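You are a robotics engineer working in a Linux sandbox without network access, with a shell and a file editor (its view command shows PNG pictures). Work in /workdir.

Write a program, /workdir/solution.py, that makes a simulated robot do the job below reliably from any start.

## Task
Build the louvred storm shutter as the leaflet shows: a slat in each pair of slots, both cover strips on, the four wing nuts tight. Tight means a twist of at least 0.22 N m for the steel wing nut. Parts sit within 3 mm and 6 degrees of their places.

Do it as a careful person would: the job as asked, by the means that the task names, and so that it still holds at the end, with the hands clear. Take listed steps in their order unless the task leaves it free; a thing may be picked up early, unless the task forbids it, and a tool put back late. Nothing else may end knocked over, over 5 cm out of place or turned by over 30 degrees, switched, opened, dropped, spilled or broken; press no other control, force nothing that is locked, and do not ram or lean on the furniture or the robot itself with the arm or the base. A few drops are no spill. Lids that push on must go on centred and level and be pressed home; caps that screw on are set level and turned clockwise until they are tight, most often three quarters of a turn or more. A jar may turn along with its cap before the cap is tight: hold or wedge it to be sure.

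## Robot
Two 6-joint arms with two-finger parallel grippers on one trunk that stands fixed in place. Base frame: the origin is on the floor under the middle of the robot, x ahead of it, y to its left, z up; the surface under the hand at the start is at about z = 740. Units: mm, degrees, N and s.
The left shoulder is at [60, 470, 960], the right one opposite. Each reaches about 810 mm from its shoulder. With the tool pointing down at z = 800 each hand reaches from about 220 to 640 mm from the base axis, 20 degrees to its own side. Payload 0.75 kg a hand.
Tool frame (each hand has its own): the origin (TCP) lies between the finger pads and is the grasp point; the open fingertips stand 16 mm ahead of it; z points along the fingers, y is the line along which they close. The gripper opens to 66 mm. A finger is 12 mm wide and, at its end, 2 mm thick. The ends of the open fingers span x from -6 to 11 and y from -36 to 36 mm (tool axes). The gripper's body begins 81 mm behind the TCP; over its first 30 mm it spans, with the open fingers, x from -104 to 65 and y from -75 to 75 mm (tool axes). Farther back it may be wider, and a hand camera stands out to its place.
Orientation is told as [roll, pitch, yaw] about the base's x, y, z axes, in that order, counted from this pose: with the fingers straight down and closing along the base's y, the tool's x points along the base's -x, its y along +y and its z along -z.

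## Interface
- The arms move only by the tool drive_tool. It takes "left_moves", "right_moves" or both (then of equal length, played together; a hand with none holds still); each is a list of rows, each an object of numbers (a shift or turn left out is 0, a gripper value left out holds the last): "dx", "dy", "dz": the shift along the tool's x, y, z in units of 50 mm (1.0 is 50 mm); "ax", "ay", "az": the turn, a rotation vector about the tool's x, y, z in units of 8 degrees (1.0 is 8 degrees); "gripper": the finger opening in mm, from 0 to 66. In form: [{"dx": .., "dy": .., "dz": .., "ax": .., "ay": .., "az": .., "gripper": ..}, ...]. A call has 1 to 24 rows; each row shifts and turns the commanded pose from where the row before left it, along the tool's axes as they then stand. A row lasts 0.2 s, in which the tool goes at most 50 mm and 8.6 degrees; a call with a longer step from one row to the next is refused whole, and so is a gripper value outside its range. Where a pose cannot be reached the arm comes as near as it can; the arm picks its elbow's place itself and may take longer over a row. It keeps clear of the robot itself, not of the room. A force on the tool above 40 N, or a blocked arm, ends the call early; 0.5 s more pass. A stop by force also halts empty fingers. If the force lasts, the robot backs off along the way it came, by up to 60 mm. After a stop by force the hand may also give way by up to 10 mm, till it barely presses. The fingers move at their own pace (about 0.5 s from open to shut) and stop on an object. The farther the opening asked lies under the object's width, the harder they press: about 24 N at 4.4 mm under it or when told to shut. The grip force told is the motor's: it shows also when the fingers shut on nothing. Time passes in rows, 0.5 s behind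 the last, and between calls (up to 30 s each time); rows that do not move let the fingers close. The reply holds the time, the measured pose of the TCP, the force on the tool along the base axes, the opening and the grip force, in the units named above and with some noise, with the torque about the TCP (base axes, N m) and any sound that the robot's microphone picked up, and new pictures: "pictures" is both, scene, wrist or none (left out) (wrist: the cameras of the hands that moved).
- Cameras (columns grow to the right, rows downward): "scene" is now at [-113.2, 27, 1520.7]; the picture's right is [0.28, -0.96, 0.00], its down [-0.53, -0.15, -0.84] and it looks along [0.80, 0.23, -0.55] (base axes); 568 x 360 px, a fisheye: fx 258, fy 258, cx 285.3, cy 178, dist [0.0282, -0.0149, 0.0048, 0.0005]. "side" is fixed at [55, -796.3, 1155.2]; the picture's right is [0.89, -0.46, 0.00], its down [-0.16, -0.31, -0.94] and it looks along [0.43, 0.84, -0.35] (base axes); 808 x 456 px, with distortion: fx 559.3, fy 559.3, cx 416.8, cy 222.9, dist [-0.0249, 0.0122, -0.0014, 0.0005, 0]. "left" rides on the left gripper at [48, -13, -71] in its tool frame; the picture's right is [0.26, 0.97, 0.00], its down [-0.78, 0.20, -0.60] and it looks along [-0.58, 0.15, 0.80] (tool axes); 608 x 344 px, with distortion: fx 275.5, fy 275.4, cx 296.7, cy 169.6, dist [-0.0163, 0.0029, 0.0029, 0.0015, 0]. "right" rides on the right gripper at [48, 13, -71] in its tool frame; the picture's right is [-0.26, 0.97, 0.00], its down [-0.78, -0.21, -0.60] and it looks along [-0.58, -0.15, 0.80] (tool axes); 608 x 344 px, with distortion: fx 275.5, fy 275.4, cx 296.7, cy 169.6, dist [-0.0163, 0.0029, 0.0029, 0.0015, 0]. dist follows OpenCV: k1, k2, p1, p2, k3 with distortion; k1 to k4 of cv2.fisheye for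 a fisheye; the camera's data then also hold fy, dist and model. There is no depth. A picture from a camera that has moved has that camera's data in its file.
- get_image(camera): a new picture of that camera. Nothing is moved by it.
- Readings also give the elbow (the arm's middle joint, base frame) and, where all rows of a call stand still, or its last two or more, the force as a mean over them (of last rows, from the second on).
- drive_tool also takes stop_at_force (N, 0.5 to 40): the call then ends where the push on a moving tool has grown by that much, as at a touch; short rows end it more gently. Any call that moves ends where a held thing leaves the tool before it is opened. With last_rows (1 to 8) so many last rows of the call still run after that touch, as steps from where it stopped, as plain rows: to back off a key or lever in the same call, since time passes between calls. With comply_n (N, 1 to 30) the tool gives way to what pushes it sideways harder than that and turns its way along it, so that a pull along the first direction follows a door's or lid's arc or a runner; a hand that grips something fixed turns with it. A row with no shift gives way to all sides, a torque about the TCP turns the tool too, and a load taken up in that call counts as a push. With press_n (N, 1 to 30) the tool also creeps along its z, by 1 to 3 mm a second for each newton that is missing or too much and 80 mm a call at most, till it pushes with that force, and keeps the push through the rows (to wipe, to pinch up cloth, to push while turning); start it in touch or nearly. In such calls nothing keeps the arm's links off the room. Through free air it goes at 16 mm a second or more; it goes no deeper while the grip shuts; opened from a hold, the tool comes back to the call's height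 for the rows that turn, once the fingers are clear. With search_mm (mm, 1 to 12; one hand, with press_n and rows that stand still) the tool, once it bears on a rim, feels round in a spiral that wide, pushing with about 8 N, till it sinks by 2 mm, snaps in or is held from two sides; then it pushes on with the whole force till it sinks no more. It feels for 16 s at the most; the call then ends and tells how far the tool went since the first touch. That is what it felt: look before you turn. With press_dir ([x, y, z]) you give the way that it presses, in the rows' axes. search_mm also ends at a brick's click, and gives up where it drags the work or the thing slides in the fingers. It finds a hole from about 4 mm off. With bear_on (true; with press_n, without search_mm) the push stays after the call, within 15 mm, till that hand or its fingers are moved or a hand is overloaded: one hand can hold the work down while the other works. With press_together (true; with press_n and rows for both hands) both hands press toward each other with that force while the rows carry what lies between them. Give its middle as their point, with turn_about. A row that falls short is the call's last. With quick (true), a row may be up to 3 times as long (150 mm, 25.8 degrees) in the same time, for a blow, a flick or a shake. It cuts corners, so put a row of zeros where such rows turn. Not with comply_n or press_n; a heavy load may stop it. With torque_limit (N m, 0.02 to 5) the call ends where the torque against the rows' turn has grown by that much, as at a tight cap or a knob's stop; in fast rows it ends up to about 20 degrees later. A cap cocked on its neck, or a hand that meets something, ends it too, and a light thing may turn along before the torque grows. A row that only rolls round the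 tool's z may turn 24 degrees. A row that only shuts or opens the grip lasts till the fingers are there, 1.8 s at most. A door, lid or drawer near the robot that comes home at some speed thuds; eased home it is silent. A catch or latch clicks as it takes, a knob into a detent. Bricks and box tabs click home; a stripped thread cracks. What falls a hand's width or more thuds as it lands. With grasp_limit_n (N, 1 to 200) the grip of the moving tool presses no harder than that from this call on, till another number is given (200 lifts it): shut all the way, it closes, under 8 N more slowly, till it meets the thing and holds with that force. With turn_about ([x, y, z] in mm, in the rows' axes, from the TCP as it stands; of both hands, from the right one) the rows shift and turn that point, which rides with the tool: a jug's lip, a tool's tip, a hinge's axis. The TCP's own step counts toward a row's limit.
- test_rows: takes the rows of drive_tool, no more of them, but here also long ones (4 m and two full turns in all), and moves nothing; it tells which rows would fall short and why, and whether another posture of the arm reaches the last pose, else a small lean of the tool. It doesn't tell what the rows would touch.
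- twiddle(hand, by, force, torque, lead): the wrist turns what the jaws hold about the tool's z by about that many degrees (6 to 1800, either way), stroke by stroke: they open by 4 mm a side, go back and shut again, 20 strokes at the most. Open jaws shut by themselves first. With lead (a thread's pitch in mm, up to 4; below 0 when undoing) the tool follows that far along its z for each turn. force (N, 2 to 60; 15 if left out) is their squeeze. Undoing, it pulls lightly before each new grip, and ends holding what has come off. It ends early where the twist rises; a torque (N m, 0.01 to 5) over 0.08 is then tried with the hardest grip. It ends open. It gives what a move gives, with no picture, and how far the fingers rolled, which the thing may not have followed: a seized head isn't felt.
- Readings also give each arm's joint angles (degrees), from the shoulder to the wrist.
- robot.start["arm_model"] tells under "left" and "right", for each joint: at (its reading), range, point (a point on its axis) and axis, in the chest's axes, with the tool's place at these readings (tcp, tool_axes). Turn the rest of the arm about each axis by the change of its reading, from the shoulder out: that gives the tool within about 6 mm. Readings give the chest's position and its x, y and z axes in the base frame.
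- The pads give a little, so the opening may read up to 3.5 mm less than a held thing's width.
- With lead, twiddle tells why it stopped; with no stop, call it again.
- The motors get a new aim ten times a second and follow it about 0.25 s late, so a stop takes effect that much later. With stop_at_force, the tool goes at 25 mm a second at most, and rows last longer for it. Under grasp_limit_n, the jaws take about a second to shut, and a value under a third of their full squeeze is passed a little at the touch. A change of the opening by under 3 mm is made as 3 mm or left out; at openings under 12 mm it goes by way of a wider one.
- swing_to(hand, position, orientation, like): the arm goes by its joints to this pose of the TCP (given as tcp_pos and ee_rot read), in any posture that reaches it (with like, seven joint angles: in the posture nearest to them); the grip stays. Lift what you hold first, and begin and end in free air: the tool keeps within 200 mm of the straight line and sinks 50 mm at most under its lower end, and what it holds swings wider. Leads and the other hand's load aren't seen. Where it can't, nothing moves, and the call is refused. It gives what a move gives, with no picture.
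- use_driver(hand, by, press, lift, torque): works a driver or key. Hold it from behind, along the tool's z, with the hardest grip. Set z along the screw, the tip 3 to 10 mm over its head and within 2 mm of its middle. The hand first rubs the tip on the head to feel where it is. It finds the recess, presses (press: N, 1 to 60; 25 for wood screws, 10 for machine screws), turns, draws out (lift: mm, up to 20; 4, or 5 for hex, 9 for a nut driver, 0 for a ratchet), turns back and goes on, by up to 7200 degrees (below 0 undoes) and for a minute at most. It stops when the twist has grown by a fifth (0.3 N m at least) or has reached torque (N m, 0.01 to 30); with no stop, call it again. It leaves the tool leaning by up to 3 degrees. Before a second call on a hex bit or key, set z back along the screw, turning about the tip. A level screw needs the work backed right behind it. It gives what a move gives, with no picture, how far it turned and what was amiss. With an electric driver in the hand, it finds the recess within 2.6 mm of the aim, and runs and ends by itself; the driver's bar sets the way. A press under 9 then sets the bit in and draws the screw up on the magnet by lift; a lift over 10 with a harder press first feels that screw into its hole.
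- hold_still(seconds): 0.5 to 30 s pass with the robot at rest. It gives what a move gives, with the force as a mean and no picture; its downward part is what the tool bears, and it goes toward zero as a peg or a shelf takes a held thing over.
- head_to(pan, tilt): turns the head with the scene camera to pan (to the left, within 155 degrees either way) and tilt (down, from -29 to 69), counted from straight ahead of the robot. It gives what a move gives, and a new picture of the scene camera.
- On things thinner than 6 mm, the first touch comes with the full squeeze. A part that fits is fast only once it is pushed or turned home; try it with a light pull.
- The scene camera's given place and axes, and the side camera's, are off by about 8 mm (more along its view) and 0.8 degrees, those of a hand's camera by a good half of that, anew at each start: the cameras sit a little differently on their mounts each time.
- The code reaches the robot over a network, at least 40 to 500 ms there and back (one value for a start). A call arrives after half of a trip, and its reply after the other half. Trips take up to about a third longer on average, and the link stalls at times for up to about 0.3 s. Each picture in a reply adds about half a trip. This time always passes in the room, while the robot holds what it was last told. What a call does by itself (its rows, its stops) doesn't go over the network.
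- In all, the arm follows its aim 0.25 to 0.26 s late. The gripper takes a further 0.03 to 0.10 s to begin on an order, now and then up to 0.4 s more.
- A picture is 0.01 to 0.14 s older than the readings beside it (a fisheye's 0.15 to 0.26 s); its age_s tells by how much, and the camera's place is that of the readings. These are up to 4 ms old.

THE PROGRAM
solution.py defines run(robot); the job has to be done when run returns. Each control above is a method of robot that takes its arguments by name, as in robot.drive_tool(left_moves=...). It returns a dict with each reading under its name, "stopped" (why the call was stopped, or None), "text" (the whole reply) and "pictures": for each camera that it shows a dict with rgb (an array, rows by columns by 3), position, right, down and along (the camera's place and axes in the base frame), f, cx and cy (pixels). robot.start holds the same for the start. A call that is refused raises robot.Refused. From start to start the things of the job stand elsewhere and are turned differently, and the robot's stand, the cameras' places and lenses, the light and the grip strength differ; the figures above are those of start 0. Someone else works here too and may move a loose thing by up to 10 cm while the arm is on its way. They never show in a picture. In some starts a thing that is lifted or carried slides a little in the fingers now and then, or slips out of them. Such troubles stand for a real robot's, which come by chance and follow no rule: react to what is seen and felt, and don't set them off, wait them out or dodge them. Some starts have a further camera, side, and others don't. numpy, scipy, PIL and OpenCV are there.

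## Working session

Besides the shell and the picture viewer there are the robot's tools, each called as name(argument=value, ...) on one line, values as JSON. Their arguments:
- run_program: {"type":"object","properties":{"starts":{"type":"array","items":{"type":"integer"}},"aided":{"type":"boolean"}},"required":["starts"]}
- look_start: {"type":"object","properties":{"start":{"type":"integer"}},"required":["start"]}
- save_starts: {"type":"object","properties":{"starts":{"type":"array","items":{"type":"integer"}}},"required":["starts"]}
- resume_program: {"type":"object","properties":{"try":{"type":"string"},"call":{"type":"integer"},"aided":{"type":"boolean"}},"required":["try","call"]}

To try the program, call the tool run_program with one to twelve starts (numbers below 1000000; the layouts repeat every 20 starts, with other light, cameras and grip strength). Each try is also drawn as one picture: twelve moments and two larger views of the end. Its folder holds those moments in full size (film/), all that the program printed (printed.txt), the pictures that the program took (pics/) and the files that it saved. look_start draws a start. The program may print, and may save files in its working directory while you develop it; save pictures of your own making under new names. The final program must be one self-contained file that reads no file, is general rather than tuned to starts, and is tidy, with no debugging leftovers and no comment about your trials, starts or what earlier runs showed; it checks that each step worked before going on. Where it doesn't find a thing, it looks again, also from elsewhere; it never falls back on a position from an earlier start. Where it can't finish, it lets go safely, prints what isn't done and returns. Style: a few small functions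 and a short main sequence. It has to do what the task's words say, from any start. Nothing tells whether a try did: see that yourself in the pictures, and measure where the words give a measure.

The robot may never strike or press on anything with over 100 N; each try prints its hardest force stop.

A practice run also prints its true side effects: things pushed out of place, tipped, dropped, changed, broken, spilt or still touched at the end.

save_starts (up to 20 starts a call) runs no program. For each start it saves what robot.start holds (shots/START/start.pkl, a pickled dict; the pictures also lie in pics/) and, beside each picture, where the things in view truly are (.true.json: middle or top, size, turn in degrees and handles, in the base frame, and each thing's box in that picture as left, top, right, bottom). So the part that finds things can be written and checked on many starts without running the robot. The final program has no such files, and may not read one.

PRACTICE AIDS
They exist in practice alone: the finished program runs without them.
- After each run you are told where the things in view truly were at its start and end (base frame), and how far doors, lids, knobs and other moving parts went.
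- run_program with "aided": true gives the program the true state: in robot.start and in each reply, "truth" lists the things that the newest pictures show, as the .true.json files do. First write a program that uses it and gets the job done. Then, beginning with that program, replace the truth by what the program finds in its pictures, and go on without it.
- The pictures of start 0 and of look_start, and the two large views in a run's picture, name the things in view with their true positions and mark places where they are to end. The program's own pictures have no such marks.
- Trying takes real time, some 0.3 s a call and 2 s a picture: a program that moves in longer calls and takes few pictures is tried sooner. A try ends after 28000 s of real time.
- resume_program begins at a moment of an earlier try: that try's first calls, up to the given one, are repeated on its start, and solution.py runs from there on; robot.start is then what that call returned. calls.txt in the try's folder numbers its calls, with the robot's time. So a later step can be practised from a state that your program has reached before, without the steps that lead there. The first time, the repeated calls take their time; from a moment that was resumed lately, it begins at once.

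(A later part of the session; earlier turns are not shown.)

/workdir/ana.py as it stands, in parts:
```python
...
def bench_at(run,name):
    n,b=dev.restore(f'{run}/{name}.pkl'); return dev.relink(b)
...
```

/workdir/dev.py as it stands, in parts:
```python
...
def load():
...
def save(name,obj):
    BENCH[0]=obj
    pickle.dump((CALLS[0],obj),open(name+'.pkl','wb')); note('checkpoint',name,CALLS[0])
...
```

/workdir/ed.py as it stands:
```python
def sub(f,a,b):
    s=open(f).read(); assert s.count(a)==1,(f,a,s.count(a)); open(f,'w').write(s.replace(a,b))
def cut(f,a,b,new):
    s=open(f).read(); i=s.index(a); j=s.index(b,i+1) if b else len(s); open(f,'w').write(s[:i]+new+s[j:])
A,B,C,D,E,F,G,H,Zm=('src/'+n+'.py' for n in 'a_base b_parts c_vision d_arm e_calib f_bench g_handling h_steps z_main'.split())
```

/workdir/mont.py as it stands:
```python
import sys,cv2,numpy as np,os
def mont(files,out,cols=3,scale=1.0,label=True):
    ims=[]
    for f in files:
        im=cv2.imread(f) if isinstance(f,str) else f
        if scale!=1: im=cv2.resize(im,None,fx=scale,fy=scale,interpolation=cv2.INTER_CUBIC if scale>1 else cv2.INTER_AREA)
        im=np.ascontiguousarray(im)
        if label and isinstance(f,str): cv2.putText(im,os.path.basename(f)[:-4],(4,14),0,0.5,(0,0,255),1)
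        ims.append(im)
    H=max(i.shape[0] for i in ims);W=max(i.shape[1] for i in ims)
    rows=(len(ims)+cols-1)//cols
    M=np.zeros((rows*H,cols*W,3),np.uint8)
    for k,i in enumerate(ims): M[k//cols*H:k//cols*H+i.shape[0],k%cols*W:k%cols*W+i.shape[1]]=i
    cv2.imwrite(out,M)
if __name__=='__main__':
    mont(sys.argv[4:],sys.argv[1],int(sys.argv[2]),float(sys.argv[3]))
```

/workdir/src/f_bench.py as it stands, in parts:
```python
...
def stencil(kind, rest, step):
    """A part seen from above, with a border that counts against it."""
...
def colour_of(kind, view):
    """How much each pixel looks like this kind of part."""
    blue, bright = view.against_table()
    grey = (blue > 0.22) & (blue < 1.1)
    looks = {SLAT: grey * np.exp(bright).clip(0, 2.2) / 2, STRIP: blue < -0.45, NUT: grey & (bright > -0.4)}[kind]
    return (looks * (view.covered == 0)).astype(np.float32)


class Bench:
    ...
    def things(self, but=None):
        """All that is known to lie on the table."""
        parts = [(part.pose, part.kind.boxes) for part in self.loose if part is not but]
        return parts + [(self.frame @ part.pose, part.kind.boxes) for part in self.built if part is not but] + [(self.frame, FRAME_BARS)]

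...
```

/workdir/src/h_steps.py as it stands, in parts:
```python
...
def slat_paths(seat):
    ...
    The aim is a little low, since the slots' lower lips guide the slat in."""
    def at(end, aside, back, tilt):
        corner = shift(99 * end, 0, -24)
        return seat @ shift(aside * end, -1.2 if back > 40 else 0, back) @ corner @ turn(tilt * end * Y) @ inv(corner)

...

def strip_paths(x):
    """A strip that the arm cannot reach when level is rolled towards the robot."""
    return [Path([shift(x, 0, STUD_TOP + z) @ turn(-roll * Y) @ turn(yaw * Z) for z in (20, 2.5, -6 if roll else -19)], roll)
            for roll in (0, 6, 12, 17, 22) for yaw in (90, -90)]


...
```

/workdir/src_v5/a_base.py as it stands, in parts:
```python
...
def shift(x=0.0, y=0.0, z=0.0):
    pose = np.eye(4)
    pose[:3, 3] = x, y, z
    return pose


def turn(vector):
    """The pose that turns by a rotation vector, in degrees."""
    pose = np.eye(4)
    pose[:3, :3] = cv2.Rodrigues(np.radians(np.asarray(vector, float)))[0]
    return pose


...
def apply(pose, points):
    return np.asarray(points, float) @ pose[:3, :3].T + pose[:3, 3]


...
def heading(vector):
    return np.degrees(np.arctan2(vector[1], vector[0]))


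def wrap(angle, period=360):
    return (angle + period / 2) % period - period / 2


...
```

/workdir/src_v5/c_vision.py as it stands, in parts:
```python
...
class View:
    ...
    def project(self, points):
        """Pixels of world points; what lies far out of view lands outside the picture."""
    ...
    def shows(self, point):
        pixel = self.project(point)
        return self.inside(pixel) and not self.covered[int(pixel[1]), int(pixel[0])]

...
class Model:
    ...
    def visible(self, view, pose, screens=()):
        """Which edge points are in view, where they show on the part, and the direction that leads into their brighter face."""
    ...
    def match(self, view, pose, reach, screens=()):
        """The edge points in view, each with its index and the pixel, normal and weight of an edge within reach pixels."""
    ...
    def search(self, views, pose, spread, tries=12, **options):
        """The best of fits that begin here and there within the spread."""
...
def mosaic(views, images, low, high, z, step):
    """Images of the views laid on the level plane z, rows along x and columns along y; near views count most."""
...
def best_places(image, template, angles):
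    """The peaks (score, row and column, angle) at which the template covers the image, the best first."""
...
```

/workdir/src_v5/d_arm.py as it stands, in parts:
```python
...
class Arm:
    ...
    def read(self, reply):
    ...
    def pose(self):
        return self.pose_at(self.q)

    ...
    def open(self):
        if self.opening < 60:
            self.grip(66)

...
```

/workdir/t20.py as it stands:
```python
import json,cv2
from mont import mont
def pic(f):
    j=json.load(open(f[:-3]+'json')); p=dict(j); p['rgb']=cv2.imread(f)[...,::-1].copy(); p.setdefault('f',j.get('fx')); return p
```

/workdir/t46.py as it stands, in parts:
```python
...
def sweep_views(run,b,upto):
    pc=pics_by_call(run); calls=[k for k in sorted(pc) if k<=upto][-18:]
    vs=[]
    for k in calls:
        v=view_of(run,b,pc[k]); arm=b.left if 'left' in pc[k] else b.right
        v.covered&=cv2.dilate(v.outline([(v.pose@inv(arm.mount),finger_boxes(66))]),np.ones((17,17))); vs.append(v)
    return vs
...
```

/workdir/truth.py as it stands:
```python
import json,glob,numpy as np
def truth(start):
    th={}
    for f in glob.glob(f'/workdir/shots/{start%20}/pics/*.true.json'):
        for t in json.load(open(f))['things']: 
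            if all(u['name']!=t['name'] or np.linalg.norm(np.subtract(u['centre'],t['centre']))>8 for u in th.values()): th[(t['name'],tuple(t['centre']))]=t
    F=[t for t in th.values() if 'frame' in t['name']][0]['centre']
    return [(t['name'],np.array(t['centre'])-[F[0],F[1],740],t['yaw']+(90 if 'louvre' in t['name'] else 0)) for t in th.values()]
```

```bash
cd /workdir; grep -E "hold|frame|mouth|carry|\] in \[|FAILED|STOP|seated|SEATED|checkpoint step" runs/035_start54/log.txt | sed 's/  */ /g; s/other.*//' | cut -c1-120 | awk '/FAILED/{f=1} {a[NR]=$0} END{for(i=1;i<=NR;i++) if(a[i]~/FAILED/){s=i-7; break}; for(i=s;i<s+62;i++) print a[i]}'
```

```text
[278] mouth True [-0.34 -0.14 -0.07 -0.1 0.08 0.02]
[279] carry [-0.73 0.04 -0.32 0.14 0.17 0.17] [-2.5 -3.7 0.7]
[280] carry [-1.57 3.97 1.66 0.31 0.36 0.13] [-2.4 -3.1 2.3]
[281] carry [ 2.98 0.48 3.59 0.25 -0.15 0.08] [-2.4 -3.9 3.1]
[288] hold slat right True [-0.75 1.21 -6.04 1.24 -2.26 0.75] 286 0.86 0.91 
[290] in [-0.64 -0.39 7.49 1.83 2.03 -0.05]
[291] carry [-0.04 -0.47 -1.06 0.02 0.2 0.13] [2.6 3.2 0.4]
[291] FAILED fit_slat 90 the slat does not enter its slots
[300] hold slat right True [-0.18 -0.3 -0.04 -0.23 -0.03 -0.61] 267 0.99 0.99 
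[301] frame False [-0.08 0.6 0.28 -0. -0. 0.05] 381 0.91 0.93
[303] mouth True [-0.82 0.19 0.46 -0.01 -0.01 -0.04]
[304] carry [-0.6 1.1 1.02 -0. 0.07 -0.04] [-2.6 -3.3 0.3]
[305] carry [-1.45 4.8 1.43 0.35 0.41 -0.19] [ -8.9 -11. 9.6]
[306] carry [ 5.22 0.81 4.72 0.32 -0.22 -0.23] [-2.9 -5.1 2.1]
[316] hold slat right False [ 1.22 -1.06 -8.43 -1.23 -6.05 -0.47] 211 0.94 0.98 
[320] hold slat right True [ 0.94 -0.74 -8.52 -0.9 -6.03 -0.35] 335 0.9 0.96 
[322] in [ 0.15 0.84 9.61 -0.68 5.82 -0.02]
[323] carry [-0.56 -0.08 -1.24 0.14 -0.08 0.17] [ 3.8 4.1 -0.1]
[323] FAILED fit_slat 90 the slat does not enter its slots
[333] hold slat right True [ 1.85 1.4 6.49 -0.13 1.54 0.02] 208 0.91 0.93 
[357] hold slat left True [ 0.69 0.09 1.59 0.38 -0.1 -0.03] 317 0.77 0.87 
[385] hold slat right True [-0.51 -0.65 -0.04 -0.73 -0.11 -0.48] 306 0.97 0.99 
[386] frame False [ 0.31 0.82 0.31 -0.02 0.01 0.02] 605 0.9 0.95
[394] mouth True [ 0.31 0.2 0.39 -0.03 -0.19 -0.22]
[395] carry [ 0.49 0.29 0.02 -0.16 -0.27 0.19] [-3. -3.6 0.9]
[396] carry [-2.22 4.06 1.82 0.27 0.43 0.07] [-5.7 -6.5 4.2]
[397] carry [ 4.47 2.08 5.42 0.13 0.16 -0.25] [-10.2 -14.3 7.2]
[404] hold slat right False [ 0.91 -0.77 -6.17 -0.62 -7.47 0.53] 249 1.0 1.0 
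[407] hold slat right True [ 1.05 -0.84 -6.22 -0.86 -7.58 0.46] 355 0.99 1.0 
[408] in [-0.02 2.79 8.48 -0.37 7.69 -0.88]
[409] carry [ 1.65 1.32 -1.2 0.17 -0.05 -0.08] [2.9 2.8 1.2]
[409] FAILED fit_slat 90 the slat does not enter its slots
[420] hold slat right True [-0.63 1.5 0.09 1.05 0.04 -0.26] 239 0.77 0.85 
[442] hold slat left False [-0.01 -1. 1.51 -1.55 0.04 0.2 ] 217 0.56 0.67 
[446] hold slat left True [-0.03 -0.77 1.41 -1.27 0.04 0.03] 366 0.66 0.69 
[470] hold slat right True [ 0.26 -0.82 0.78 -0.47 0.13 -0.35] 290 0.84 0.95 
[472] frame False [-0.29 -0.28 0.03 -0.03 -0. 0.14] 681 0.99 0.99
[479] mouth True [ 0.53 -0.13 0.06 0.04 -0.02 -0.07]
[480] carry [-0.06 0.52 0.25 0.16 -0.12 0.12] [-3.8 -3.3 1. ]
[481] carry [-1.65 3.79 0.64 0.41 0.2 -0.2 ] [-1.8 -2.8 3.3]
[482] carry [ 3.38 3.7 6.85 0.31 0.04 -0.22] [-13. -19. 10.6]
[489] hold slat right False [ 1.87 0.03 -1.81 -0.94 -8.83 1.01] 247 0.97 0.98 
[492] hold slat right True [ 1.88 0.06 -1.81 -1.23 -8.84 0.96] 370 0.98 0.98 
[493] in [ 0.69 3.92 5.29 -0.29 8.9 -1.35]
[494] carry [-0.3 -1.13 -1.91 0.04 0.08 0.1 ] [2.2 2.7 0.1]
[494] FAILED fit_slat 90 the slat does not enter its slots
[494] checkpoint step1 494
[505] hold slat right True [-0.58 1.06 0.47 1.11 -0.96 -0.97] 267 0.89 0.9 
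[529] hold slat left True [ 3.28 0.02 2. 0.21 2.64 -0.08] 309 0.78 0.83 
[552] hold slat right True [ 2.51 -1.07 1.07 -0.52 2.09 -0.16] 276 0.83 0.95 
[553] frame False [ 0.73 1.06 0.29 -0.02 0.03 0.01] 729 0.94 0.96
[554] mouth True [-0.35 -0.35 2.7 0.1 -0.26 0.19]
[555] carry [-0.01 0.27 2.42 0.05 -0.23 0.33] [-3. -3.4 0.9]
[556] carry [-2.69 3.32 2.17 0.19 0.66 0.13] [-2.8 -4.7 3.2]
[557] carry [ 6.48 2.31 11.14 0.2 -0.07 -0.35] [-13.8 -17.8 11.7]
[558] carry [ 1.06 0.19 0.97 0.32 -0.37 -0.01] [ 4. 2.9 -0.6]
[558] FAILED fit_slat 54 the slat does not enter its slots
[568] hold slat right False [ -4.55 0.34 -10.51 -0.33 -0.4 -0.15] 283 1.0 1.0 
[571] hold slat right True [ -4.56 0.39 -10.5 -0.28 -0.41 -0.15] 421 1.0 1.0 
[572] frame False [ 0.62 0.71 0.02 -0.02 0.02 0.06] 924 0.96 0.98
[577] mouth True [-0.37 -0.42 0.81 -0.03 0.28 -0.15]
[578] carry [ 0.68 1.45 2.02 0.19 -0.06 0.09] [-4.1 -4.2 0.5]
```

```bash
cd /workdir; export OMP_NUM_THREADS=1 OPENBLAS_NUM_THREADS=1; cat > t52.py <<'E'
from ana import *
rows=[]
for run in sorted(glob.glob(f'runs/{sys.argv[1]}_*')):
    L=open(run+'/log.txt').read().split('\n'); sk=sorted(glob.glob(run+'/sk*.pkl'))
    for i,l in enumerate(L):
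        m=re.match(r'\[(\d+)\] mouth (True|False) \[',l)
        if not m: continue
        n=int(m[1]); f=[s for s in sk if int(os.path.basename(s)[2:6])<=n][-1]; lens,pose,P,b=pickle.load(open(f,'rb')); s=np.sign(P[0][0,0])
        arm=[a for a in b.arms if a.load][0]
        cs=[]; j=i+1; ok=None
        while j<len(L):
            k=re.match(r'\[\d+\] carry \[(.*?)\]',L[j])
            if k: cs.append(np.array(k[1].split(),float)*(s,s,1,s,s,1))
            if 'FAILED' in L[j]: ok=0; break
            if 'NOT SEATED' in L[j]: ok=1; break
            if 'checkpoint step' in L[j]: ok=2; break
            j+=1
        if len(cs)>=3: rows.append((ok,int(run[-2:]),arm.name=='left',arm.q[2],*cs[0][:3],*cs[1][:3],*cs[2][:3]))
R=np.array(rows); np.save('/tmp/slats.npy',R)
for ok in (0,1,2):
    r=R[R[:,0]==ok]; print('ok',ok,len(r),'mean',r[:,4:].mean(0).round(1),'sd',r[:,4:].std(0).round(1))
print('level y: fails',np.sort(R[R[:,0]==0,8]).round(1)); print('unseated',np.sort(R[R[:,0]==1,8]).round(1)); print('good',np.sort(R[R[:,0]==2,8]).round(1))
print('fail q3',R[R[:,0]==0,3].round(),'good q3',np.percentile(R[R[:,0]==2,3],[0,25,50,75,100]).round(), 'left share',R[:,2].mean())
E
python t52.py 035
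```

```text
ok 0 12 mean [ 0.5  0.7  1.  -1.7  3.5  1.3  4.5  2.1  7.4] sd [0.8 0.6 0.9 1.4 0.9 1.2 2.6 1.3 3.8]
ok 1 0 mean [nan nan nan nan nan nan nan nan nan] sd [nan nan nan nan nan nan nan nan nan]
ok 2 95 mean [0.1 0.7 0.4 0.  1.1 0.3 0.  0.1 0.2] sd [1.  0.6 0.8 2.2 0.4 1.7 0.7 0.4 1. ]
level y: fails [1.6 2.1 3.3 3.3 3.4 3.4 3.8 3.8 4.  4.1 4.4 4.8]
unseated []
good [-0.3  0.4  0.4  0.5  0.5  0.5  0.6  0.6  0.6  0.6  0.6  0.6  0.7  0.7  0.7  0.7  0.7  0.7  0.7  0.8  0.8  0.8  0.8  0.8  0.8  0.8  0.9  0.9  0.9  0.9  0.9  0.9  0.9
  1.   1.   1.   1.   1.   1.   1.   1.   1.   1.   1.   1.   1.   1.1  1.1  1.1  1.1  1.2  1.2  1.2  1.2  1.2  1.2  1.2  1.3  1.3  1.3  1.3  1.3  1.3  1.3  1.3  1.3
  1.4  1.4  1.4  1.4  1.4  1.4  1.4  1.4  1.5  1.5  1.5  1.6  1.6  1.6  1.6  1.7  1.7  1.7  1.7  1.7  1.7  1.7  1.7  1.7  1.8  1.9  1.9  2.   2.1]
fail q3 [66. 40. 84. 84. 94. 65. 65. 65. 65. 66. 65. 61.] good q3 [ 32.  71.  84.  96. 119.] left share 0.11214953271028037/workdir/t52.py:21: RuntimeWarning: Mean of empty slice.
  r=R[R[:,0]==ok]; print('ok',ok,len(r),'mean',r[:,4:].mean(0).round(1),'sd',r[:,4:].std(0).round(1))
numpy/_core/_methods.py:136: RuntimeWarning: invalid value encountered in divide
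  ret = um.true_divide(
numpy/_core/_methods.py:222: RuntimeWarning: Degrees of freedom <= 0 for slice
  ret = _var(a, axis=axis, dtype=dtype, out=out, ddof=ddof,
numpy/_core/_methods.py:180: RuntimeWarning: invalid value encountered in divide
  arrmean = um.true_divide(arrmean, div, out=arrmean,
numpy/_core/_methods.py:211: RuntimeWarning: invalid value encountered in divide
  ret = um.true_divide(
```

```bash
cd /workdir; export OMP_NUM_THREADS=1 OPENBLAS_NUM_THREADS=1; python - <<'E'
from ed import *
cut(H,'    def at(end, aside, back, tilt):','def strip_paths','''    def at(end, aside, low, back, tilt):
        corner = shift(99 * end, 0, -24)
        return seat @ shift(aside * end, -low, back) @ corner @ turn(tilt * end * Y) @ inv(corner)

    stages = ((-2.5, 1.4, 90, 3.5), (-2.5, 1.4, 60, 3.5), (-2.5, 1.4, 46, 3.5), (4, 2.4, 46, 3.5), (3.5, 2.4, 44, 0))
    return [Path([at(end, *stage) @ turn(flip * Z) for stage in (*stages, (1, 0, short, 0))], short - 25)
            for end in (1, -1) for short in (25, 30, 35) for flip in (0, 180)]


''')
E
grep -E "found|FAILED|checkpoint s" runs/035_start59/log.txt | tail -14 | cut -c1-120; python - <<'E'
from ana import *
run='runs/035_start59'
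for n in ('survey0','survey1','survey2','survey3'):
    b=bench_at(run,n); print(n,[(p.pose[:2,3].round(),round(heading(p.pose[:2,0]))) for p in b.loose if p.kind is NUT])
E
cat t46.py; grep -h "FAILED" runs/035_*/log.txt | sed 's/^\[[0-9]*\] FAILED [a-z_]* [-0-9(), ]*//' | cut -c1-70 | sort | uniq -c
```

```text
[874] checkpoint step9 874
[1276] checkpoint step10 1276
[2017] FAILED fit_nut (108, -120) the right arm is stopped: stopped in row 1 (right hand): the force on the tool passed 
[2082] found [0, 0, 1]
[2082] checkpoint survey1 2082
[2145] checkpoint step11 2145
[2454] checkpoint step12 2454
[2454] FAILED fit_nut (-108, -120) no wing nut is within reach
[2519] found [0, 0, 1]
[2519] checkpoint survey2 2519
[2519] FAILED fit_nut (-108, -120) no wing nut is within reach
[2583] found [0, 0, 1]
[2583] checkpoint survey3 2583
[2761] checkpoint step13 2761
survey0 [(array([ -25., -419.]), -36), (array([-177., -496.]), -73), (array([ 111., -495.]), -28)]
survey1 [(array([ 111., -496.]), -28)]
survey2 [(array([154.,  98.]), -29)]
survey3 [(array([  57., -422.]), -88)]
from ana import *
from truth import truth
import time
def sweep_views(run,b,upto):
    pc=pics_by_call(run); calls=[k for k in sorted(pc) if k<=upto][-18:]
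    vs=[]
    for k in calls:
        v=view_of(run,b,pc[k]); arm=b.left if 'left' in pc[k] else b.right
        v.covered&=cv2.dilate(v.outline([(v.pose@inv(arm.mount),finger_boxes(66))]),np.ones((17,17))); vs.append(v)
    return vs
if __name__=='__main__':
  for st in map(int,sys.argv[1:]):
    run=f'runs/024_start{st}'; n,b=dev.restore(f'{run}/surveyed.pkl'); dev.relink(b)
    vs=sweep_views(run,b,n); b.loose=[p for p in b.loose if p.kind is not NUT]; t=time.time()
    parts=b.detect(vs,NUT); T=[p for n_,p,y in truth(st) if 'nut' in n_]
    print(st,len(T),[round(min(norm(p.pose[:2,3]-x[:2]) for x in T),1) for p in parts],f'{time.time()-t:.0f}s',flush=True)
      8 no cover strip is within reach
      8 no slat is within reach
     22 no wing nut is within reach
      2 the cover strip has slipped out of the fingers
      2 the fingers miss the wing nut
      1 the left arm is stopped: stopped in row 5 (left hand): the force on th
      1 the right arm is stopped: it cannot go on
      3 the right arm is stopped: stopped in row 1 (right hand): the force on 
      1 the right arm is stopped: stopped in row 12 (right hand): the arm was 
      2 the right arm is stopped: stopped in row 7 (right hand): the arm was b
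     12 the slat does not enter its slots
      2 the slat has slipped out of the fingers
      2 the wing nut does not catch its thread
      2 the wing nut does not get tight
      3 the wing nut does not show on its stud
      1 the wing nut is not to be seen in the hand
      2 there is no place to lay the wing nut for another grip
```

```bash
cd /workdir; export OMP_NUM_THREADS=1 OPENBLAS_NUM_THREADS=1; cat > t53.py <<'E'
from t46 import *
from mont import mont
run='runs/035_start59'; ims=[]
for n,call in (('presurvey1',2082),('presurvey2',2519)):
    b=bench_at(run,n); b.loose=[]; vs=sweep_views(run,b,call); kind=NUT
    low, high, step = np.array([max(b.left.base[0, 3] + 100, -290), -650]), (400, 630), 2
    col=[colour_of(kind,v) for v in vs]; rest,h=kind.rests[0]
    M=mosaic(vs,col,low,high,h,step); peaks=best_places(M,stencil(kind,rest,step),range(-90,90,15))
    pk=[(s,shift(*(low+step*c))@turn(y*Z)) for s,c,y in peaks if s>0.1]
    for s,P in [p for p in pk if gap(p[1][None,:3,3],b.things()+[b.left.leaflet])>5][:6]:
        near=sorted(vs,key=lambda v:(not v.shows(P[:3,3]),norm(v.pose[:3,3]-P[:3,3])))[:4]
        f=kind.fit(near,P,(9,9,0,0,0,8),(5,3,2.5,2),b.things()); print(n,round(s,2),P[:2,3],round(heading(P[:2,0])),'fit',f.pose[:2,3].round(),round(heading(f.pose[:2,0])),f.hits,round(f.share,2),round(f.overall,2))
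    p=np.array([58,-422,10.])
    for v in sorted(vs,key=lambda v:(not v.shows(p),norm(v.pose[:3,3]-p)))[:4]:
        u=v.project(p).astype(int); im=cv2.copyMakeBorder(v.lens['rgb'][...,::-1],40,40,40,40,0)[u[1]:u[1]+80,u[0]:u[0]+80]; c_=cv2.copyMakeBorder((colour_of(NUT,v)*255).astype(np.uint8),40,40,40,40,0)[u[1]:u[1]+80,u[0]:u[0]+80]
        ims.append(np.hstack([im,np.dstack([c_]*3)]))
mont(ims,'v/a.png',4,2)
E
python t53.py
```

```text
presurvey1 0.44 [-280.  266.] -60 fit [-280.  266.] -70 63 0.35 0.36
presurvey1 0.43 [ 110. -494.] -30 fit [ 110. -495.] -28 211 0.78 0.88
presurvey1 0.29 [-250.  232.] -90 fit [-250.  233.] -87 45 0.46 0.52
presurvey1 0.27 [-288.  210.] -90 fit [-286.  209.] -92 71 0.32 0.39
presurvey1 0.23 [-238.  276.] -60 fit [-237.  275.] -61 59 0.34 0.37
presurvey1 0.23 [  58. -422.] -90 fit [  57. -422.] -89 187 0.66 0.7
presurvey2 0.39 [-252.  226.] 75 fit [-250.  225.] 77 35 0.31 0.36
presurvey2 0.34 [-278.  268.] -60 fit [-278.  270.] -61 59 0.28 0.34
presurvey2 0.31 [  58. -422.] -90 fit [  57. -422.] -88 208 0.7 0.75
presurvey2 0.31 [-286.  186.] -90 fit [-285.  188.] -96 49 0.3 0.31
presurvey2 0.24 [-288.  234.] -90 fit [-286.  232.] -93 64 0.31 0.34
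presurvey2 0.23 [-288.  214.] -90 fit [-288.  213.] -92 55 0.28 0.28
```

View /workdir/v/a.png

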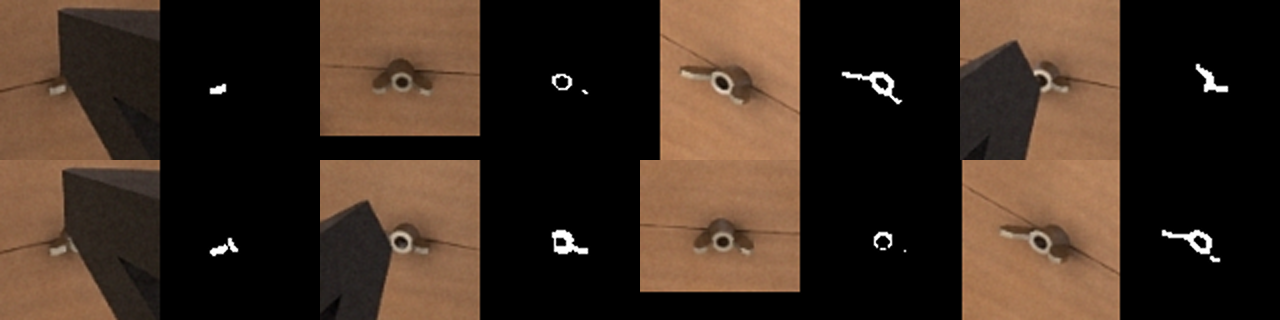

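```bash
cd /workdir; export OMP_NUM_THREADS=1 OPENBLAS_NUM_THREADS=1; cat > t54.py <<'E'
from t46 import *
from mont import mont
ims=[]
def crops(run,name,call,p,half,zoom):
    b=bench_at(run,name); vs=sweep_views(run,b,call); p=np.array(p,float)
    for v in sorted(vs,key=lambda v:(not v.shows(p),norm(v.pose[:3,3]-p)))[:4]:
        u=v.project(p).astype(int); im=cv2.copyMakeBorder(v.lens['rgb'][...,::-1],half,half,half,half,0)[u[1]:u[1]+2*half,u[0]:u[0]+2*half]
        ims.append(cv2.resize(im,None,fx=zoom,fy=zoom,interpolation=cv2.INTER_CUBIC))
if __name__=='__main__':
    crops('runs/034_start34','presurvey4',1531,(-45,-450,8),50,3)
    crops('runs/035_start53','presurvey1',int(re.search(r'checkpoint survey1 (\d+)',open('runs/035_start53/log.txt').read())[1]),(-73,359,28),150,1)
    crops('runs/035_start54','presurvey1',int(re.search(r'checkpoint survey1 (\d+)',open('runs/035_start54/log.txt').read())[1]),(19,-14,55),150,1)
    mont(ims,'v/a.png',4,1)
E
python t54.py; grep -E "found|DROP" runs/024_start0/log.txt runs/022_start18/log.txt; ls runs/024_start0/*.pkl | grep -v /sk | tr '\n' ' '
```

```text
runs/024_start0/log.txt:[164] found [8, 2, 4]
runs/024_start0/log.txt:[280] DROP slat left [ 12.77 330.93 144.14]
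runs/022_start18/log.txt:[162] found [8, 2, 5]
runs/022_start18/log.txt:[320] DROP wing nut right [ 94.   111.97  86.54]
runs/024_start0/slat0.pkl runs/024_start0/slat1.pkl runs/024_start0/surveyed.pkl Traceback (most recent call last):
  File "/workdir/t54.py", line 10, in <module>
    crops('runs/034_start34','presurvey4',1531,(-45,-450,8),50,3)
    ~~~~~^^^^^^^^^^^^^^^^^^^^^^^^^^^^^^^^^^^^^^^^^^^^^^^^^^^^^^^^
  File "/workdir/t54.py", line 8, in crops
    ims.append(cv2.resize(im,None,fx=zoom,fy=zoom,interpolation=cv2.INTER_CUBIC))
               ~~~~~~~~~~^^^^^^^^^^^^^^^^^^^^^^^^^^^^^^^^^^^^^^^^^^^^^^^^^^^^^^^
cv2.error: OpenCV(4.12.0) /io/opencv/modules/imgproc/src/resize.cpp:4208: error: (-215:Assertion failed) !ssize.empty() in function 'resize'
```

View /workdir/v/a.png

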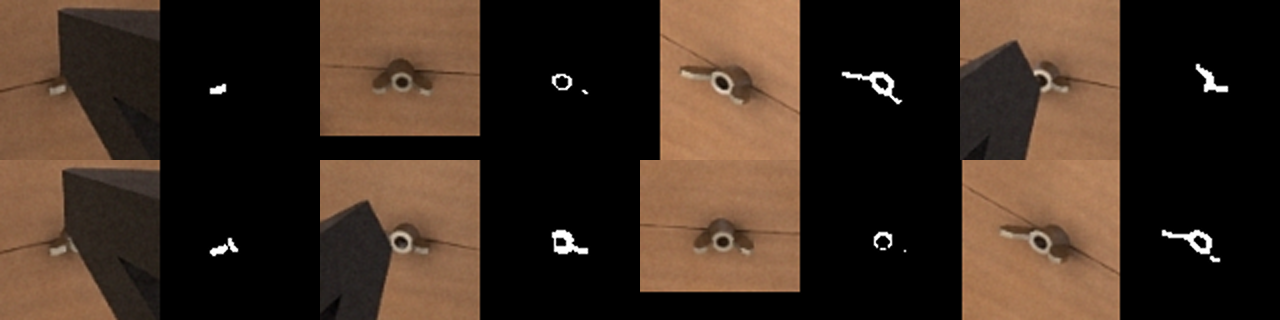

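```bash
cd /workdir; export OMP_NUM_THREADS=1 OPENBLAS_NUM_THREADS=1; sed -i 's/        u=v.project(p).astype(int); im=/        u=v.project(p).astype(int).clip(0,(607,343)); im=/' t54.py; python t54.py
```

```text
(no output)
```

View /workdir/v/a.png

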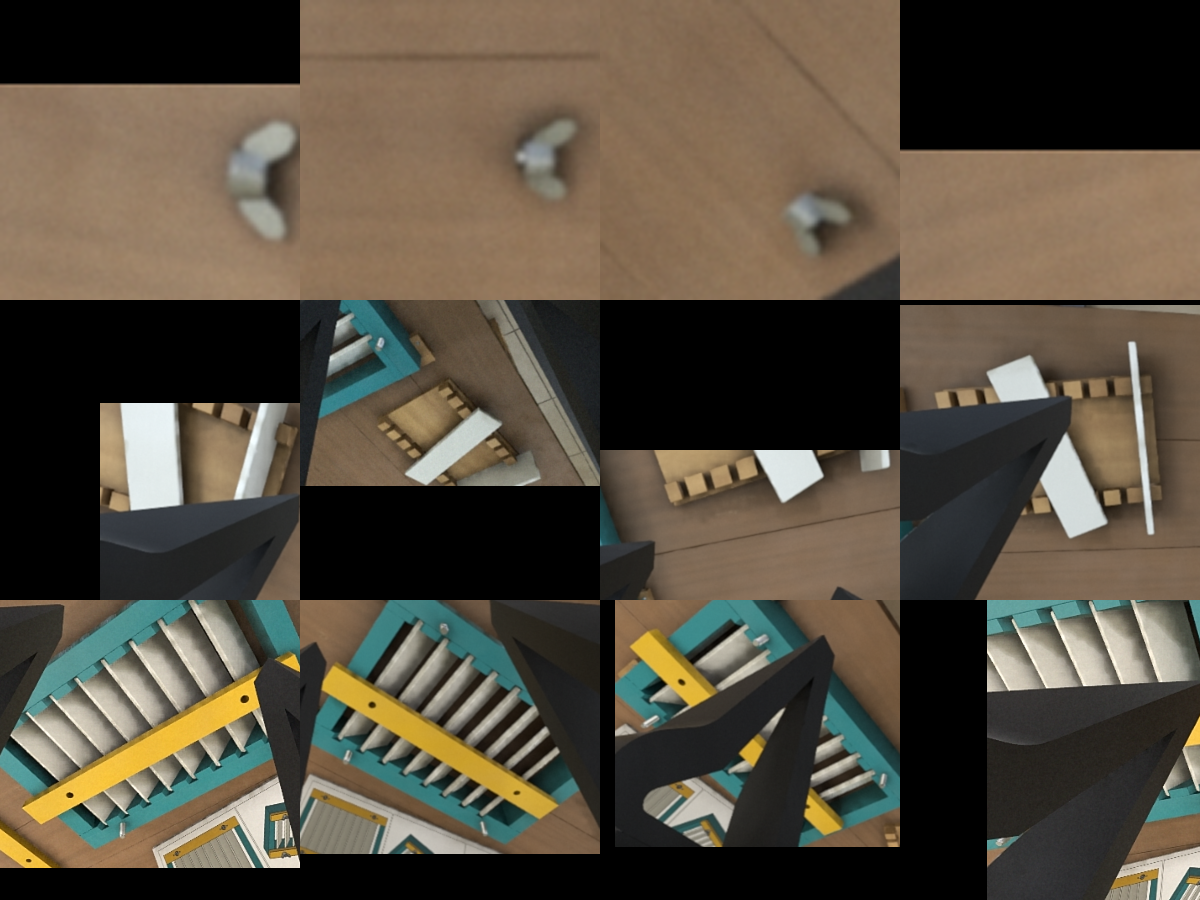

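```bash
cd /workdir; export OMP_NUM_THREADS=1 OPENBLAS_NUM_THREADS=1; cat > t55.py <<'E'
from t46 import *
rows=[]
for run in sorted(glob.glob(f'runs/{sys.argv[1]}_*')):
    st=int(run.split('start')[1]); b=bench_at(run,'presurvey0'); call=int(re.search(r'checkpoint survey0 (\d+)',open(run+'/log.txt').read())[1])
    vs=sweep_views(run,b,call); b.loose=[]; T=truth(st); sure=bench_at(run,'survey0').loose
    low, high, step = np.array([max(b.left.base[0, 3] + 100, -290), -650]), (400, 630), 2
    for ki,(kind,key) in enumerate(((SLAT,'louvre'),(STRIP,'strip'),(NUT,'nut'))):
        col=[colour_of(kind,v) for v in vs]; rest,h=kind.rests[0]
        peaks=best_places(mosaic(vs,col,low,high,h,step),stencil(kind,rest,step),range(-90,90,15 if kind is NUT else 2))
        pk=[(s,shift(*(low+step*c))@turn(y*Z)@rest) for s,c,y in peaks if s>0.1]
        for s,P in [p for p in pk if gap(p[1][None,:3,3],b.things()+[b.left.leaflet])>5][:25]:
            near=sorted(vs,key=lambda v:(not v.shows(P[:3,3]),norm(v.pose[:3,3]-P[:3,3])))[:4]
            try: f=kind.fit(near,P,(9,9,0,0,0,8),(5,3,2.5,2),b.things(),about=inv(rest))
            except ValueError: continue
            d,y,k=min((norm(f.pose[:2,3]-p[:2]),abs(wrap(heading(f.pose[:2,0])-y,180)),k) for k,(n,p,y) in enumerate(T) if key in n)
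            rows.append((st,ki,s,f.hits,f.share,f.overall,d,y,k,*f.pose[:2,3]))
        b.loose+=[p for p in sure if p.kind is kind]
np.save(f'/tmp/cand{sys.argv[1]}.npy',np.array(rows))
E
(python t55.py 034 & python t55.py 035; wait); cat > t56.py <<'E'
import numpy as np; np.set_printoptions(suppress=True,precision=2,linewidth=170)
R=np.r_[np.load('/tmp/cand034.npy'),np.load('/tmp/cand035.npy')]
for ki,name in enumerate(('slat','strip','nut')):
    r=R[R[:,1]==ki]; best={}
    for x in r[r[:,6]<6]:
        k=(x[0],x[8])
        if k not in best or x[2]*x[4]>best[k][2]*best[k][4]: best[k]=x
    t=np.array(list(best.values())); f=r[r[:,6]>15]
    print(name,'true',len(t),'of',24*(8,2,4)[ki])
    for j,n in ((2,'score'),(3,'hits'),(4,'share'),(5,'overall')): print('  ',n,'true low',np.sort(t[:,j])[:8],'false high',np.sort(f[:,j])[::-1][:8])
    print('   worst true\n',t[np.argsort(t[:,2]*t[:,4]**2)[:4]]); print('   best false\n',f[np.argsort(-f[:,2]*f[:,4]**2)[:4]])
E
python t56.py
```

```text
slat true 191 of 192
   score true low [0.46 0.48 0.51 0.51 0.51 0.52 0.52 0.52] false high [0.63 0.6  0.59 0.54 0.49 0.49 0.48 0.48]
   hits true low [144. 154. 176. 201. 204. 211. 217. 223.] false high [378. 330. 328. 324. 287. 286. 282. 281.]
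   share true low [0.11 0.25 0.3  0.36 0.39 0.4  0.4  0.46] false high [0.94 0.94 0.92 0.89 0.87 0.8  0.55 0.54]
   overall true low [0.4  0.44 0.49 0.5  0.53 0.54 0.54 0.56] false high [0.99 0.99 0.98 0.98 0.96 0.96 0.79 0.76]
   worst true
 [[ 38.     0.     0.59 201.     0.11   0.44   5.11   2.11   2.   -69.78 368.81]
 [ 38.     0.     0.52 154.     0.25   0.49   1.01   0.34   3.   -67.8  339.01]
 [ 38.     0.     0.51 144.     0.36   0.4    2.02   0.92   4.   -71.99 312.63]
 [ 35.     0.     0.89 217.     0.3    0.88   1.5    0.05   1.   -73.44 441.61]]
   best false
 [[  53.      0.      0.32   82.      0.94    0.99  188.48   83.89    4.   -261.82  332.3 ]
 [  53.      0.      0.31   83.      0.94    0.99  185.91   83.9     3.   -261.76  354.32]
 [  43.      0.      0.34  106.      0.89    0.98  193.93   82.      7.   -261.04  295.04]
 [  43.      0.      0.31  118.      0.92    0.98  228.58   81.79    7.   -260.97  143.91]]
strip true 48 of 48
   score true low [0.71 0.78 0.78 0.8  0.8  0.81 0.81 0.81] false high [0.63 0.6  0.58 0.34 0.33 0.22 0.22 0.21]
   hits true low [426. 473. 478. 506. 516. 516. 529. 550.] false high [508. 438. 396. 329. 313. 175. 168. 152.]
   share true low [0.46 0.63 0.68 0.69 0.72 0.74 0.74 0.74] false high [0.27 0.26 0.19 0.19 0.19 0.18 0.17 0.17]
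   overall true low [0.66 0.69 0.71 0.74 0.75 0.75 0.76 0.78] false high [0.63 0.58 0.54 0.47 0.45 0.23 0.23 0.23]
   worst true
 [[  38.      1.      0.8   473.      0.46    0.78    3.09    0.49    8.    -21.11 -233.89]
 [  58.      1.      0.78  550.      0.63    0.66    2.21    0.09    9.     21.07 -467.23]
 [  38.      1.      0.71  627.      0.69    0.71    3.61    0.23    9.     22.55 -467.37]
 [  33.      1.      0.82  570.      0.68    0.69    1.89    0.01    9.     32.59 -332.15]]
   best false
 [[  39.      1.      0.6   438.      0.27    0.58  112.24    0.28    9.     51.88 -353.8 ]
 [  59.      1.      0.58  396.      0.26    0.54  113.78    0.08    9.     50.3  -353.63]
 [  43.      1.      0.63  508.      0.16    0.63   79.41    0.49    8.     58.23 -243.6 ]
 [  57.      1.      0.2   152.      0.16    0.19   33.96   15.66    9.    -13.32 -304.52]]
nut true 96 of 96
   score true low [0.33 0.42 0.43 0.44 0.44 0.45 0.45 0.46] false high [0.67 0.67 0.61 0.61 0.58 0.58 0.57 0.56]
   hits true low [ 56.  58.  61.  65. 105. 117. 126. 154.] false high [112. 106. 104. 103.  98.  97.  96.  95.]
   share true low [0.53 0.6  0.6  0.61 0.63 0.63 0.64 0.65] false high [0.77 0.73 0.71 0.7  0.68 0.68 0.67 0.66]
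   overall true low [0.56 0.65 0.65 0.67 0.68 0.7  0.7  0.72] false high [0.95 0.87 0.83 0.81 0.77 0.76 0.76 0.75]
   worst true
 [[  39.      2.      0.44  163.      0.53    0.56    2.05   22.14   10.     56.03 -421.45]
 [  59.      2.      0.33  207.      0.66    0.73    1.31    0.95   10.     56.69 -421.95]
 [  34.      2.      0.44   58.      0.6     0.67    1.88   13.36   13.    275.77 -363.71]
 [  46.      2.      0.45   56.      0.6     0.65    3.7    12.55   13.    256.94 -363.08]]
   best false
 [[  22.      2.      0.56   25.      0.68    0.76  632.92   19.31   11.   -119.43  419.83]
 [  46.      2.      0.35   25.      0.73    0.74  576.32   55.07   12.    171.7   364.62]
 [  22.      2.      0.45   22.      0.62    0.65  657.77    4.98   11.   -113.5   445.34]
 [  34.      2.      0.28   29.      0.77    0.83  744.     29.18   12.   -134.91  353.63]]
```

```bash
cd /workdir; export OMP_NUM_THREADS=1 OPENBLAS_NUM_THREADS=1; cat > t57.py <<'E'
from t46 import *
from mont import mont
run='runs/034_start34'; L=open(run+'/log.txt').read(); ims=[]
for k in (3,4,5,6):
    b=bench_at(run,f'presurvey{k}'); b.loose=[]; vs=sweep_views(run,b,int(re.search(rf'checkpoint survey{k} (\d+)',L)[1])); kind=NUT
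    low, high, step = np.array([-200, -560]), (100, -350), 2
    col=[colour_of(kind,v) for v in vs]; best=None
    for name,rest,h in (('up',shift(),13),('a',shift(z=8)@turn(90*X)@shift(z=-10),10),('b',turn(180*Z)@shift(z=8)@turn(90*X)@shift(z=-10),10)):
        s,c_,y=best_places(mosaic(vs,col,low,high,h,step),stencil(kind,rest,step),range(-90,90,15))[0]; P=shift(*(low+step*c_))@turn(y*Z)@rest
        near=sorted(vs,key=lambda v:(not v.shows(P[:3,3]),norm(v.pose[:3,3]-P[:3,3])))[:4]
        f=kind.fit(near,P,(9,9,0,0,0,8) if name=='up' else (8,8,8,20,20,20),(5,3,2.5,2),about=shift(z=10))
        g=kind.search(near,P,(3,3,3,12,12,15),40,reaches=(5,3,2.5,2),about=shift(z=10))
        print(k,name,round(s,2),P[:2,3],y,'fit',f.hits,round(f.share,2),'search',g.hits,round(g.share,2),apply(g.pose,10*Z),g.pose[2,:3])
        if best is None or g.hits>best[0].hits: best=g,near
    if k<5:
      for v in best[1][:3]:
        u=v.project(best[0].pose[:3,3]); z=8; im=cv2.resize(v.lens['rgb'][...,::-1],None,fx=z,fy=z,interpolation=cv2.INTER_CUBIC); seen,pts,_=NUT.visible(v,best[0].pose)
        for p in v.project(apply(best[0].pose,pts[seen])): cv2.circle(im,tuple(((p+.5)*z).astype(int)),2,(0,0,255),-1)
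        u=(u*z).astype(int); ims.append(cv2.copyMakeBorder(im,200,200,200,200,0)[u[1]:u[1]+400,u[0]:u[0]+400])
mont(ims,'v/a.png',3,1)
E
python t57.py
```

```text
3 up 0.69 [  40. -372.] 15.0 fit 276 0.81 search 313 0.84 [  40.66 -371.3     7.94] [ 0.03 -0.02  1.  ]
3 a 0.49 [  39.41 -362.34] 15.0 fit 175 0.39 search 215 0.58 [  39.61 -369.53   10.81] [-0.08  0.89  0.44]
3 b 0.7 [ -44. -420.] 0.0 fit 239 0.7 search 245 0.76 [ -42.75 -411.73    6.82] [ 0.23  0.96 -0.18]
4 up 0.5 [ -48. -414.] -45.0 fit 148 0.39 search 147 0.43 [ -49.92 -412.45    9.05] [-0.03  0.05  1.  ]
4 a 0.47 [ -39.34 -413.  ] -60.0 fit 158 0.49 search 170 0.48 [ -48.47 -418.34    3.25] [ 0.05  1.   -0.05]
4 b 0.7 [ -44. -420.] 0.0 fit 233 0.65 search 254 0.78 [ -42.97 -411.99    7.55] [ 0.23  0.94 -0.23]
5 up 0.5 [ -48. -414.] -45.0 fit 123 0.31 search 157 0.45 [ -51.25 -409.22    8.66] [0.04 0.11 0.99]
5 a 0.46 [ -39.34 -413.  ] -60.0 fit 149 0.49 search 185 0.43 [ -44.93 -414.99    8.6 ] [-0.11  0.98 -0.15]
5 b 0.68 [ -44. -420.] 0.0 fit 236 0.66 search 231 0.73 [ -43.11 -411.69    7.65] [ 0.23  0.95 -0.21]
6 up 0.49 [ -48. -414.] -45.0 fit 162 0.45 search 174 0.46 [ -48.26 -414.87    9.91] [-0.12  0.05  0.99]
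6 a 0.48 [ -39.34 -413.  ] -60.0 fit 140 0.43 search 144 0.53 [ -47.79 -416.82    7.03] [-0.16  0.96 -0.23]
6 b 0.7 [ -44. -420.] 0.0 fit 264 0.76 search 270 0.77 [ -43.12 -411.74    6.33] [ 0.21  0.97 -0.15]
```

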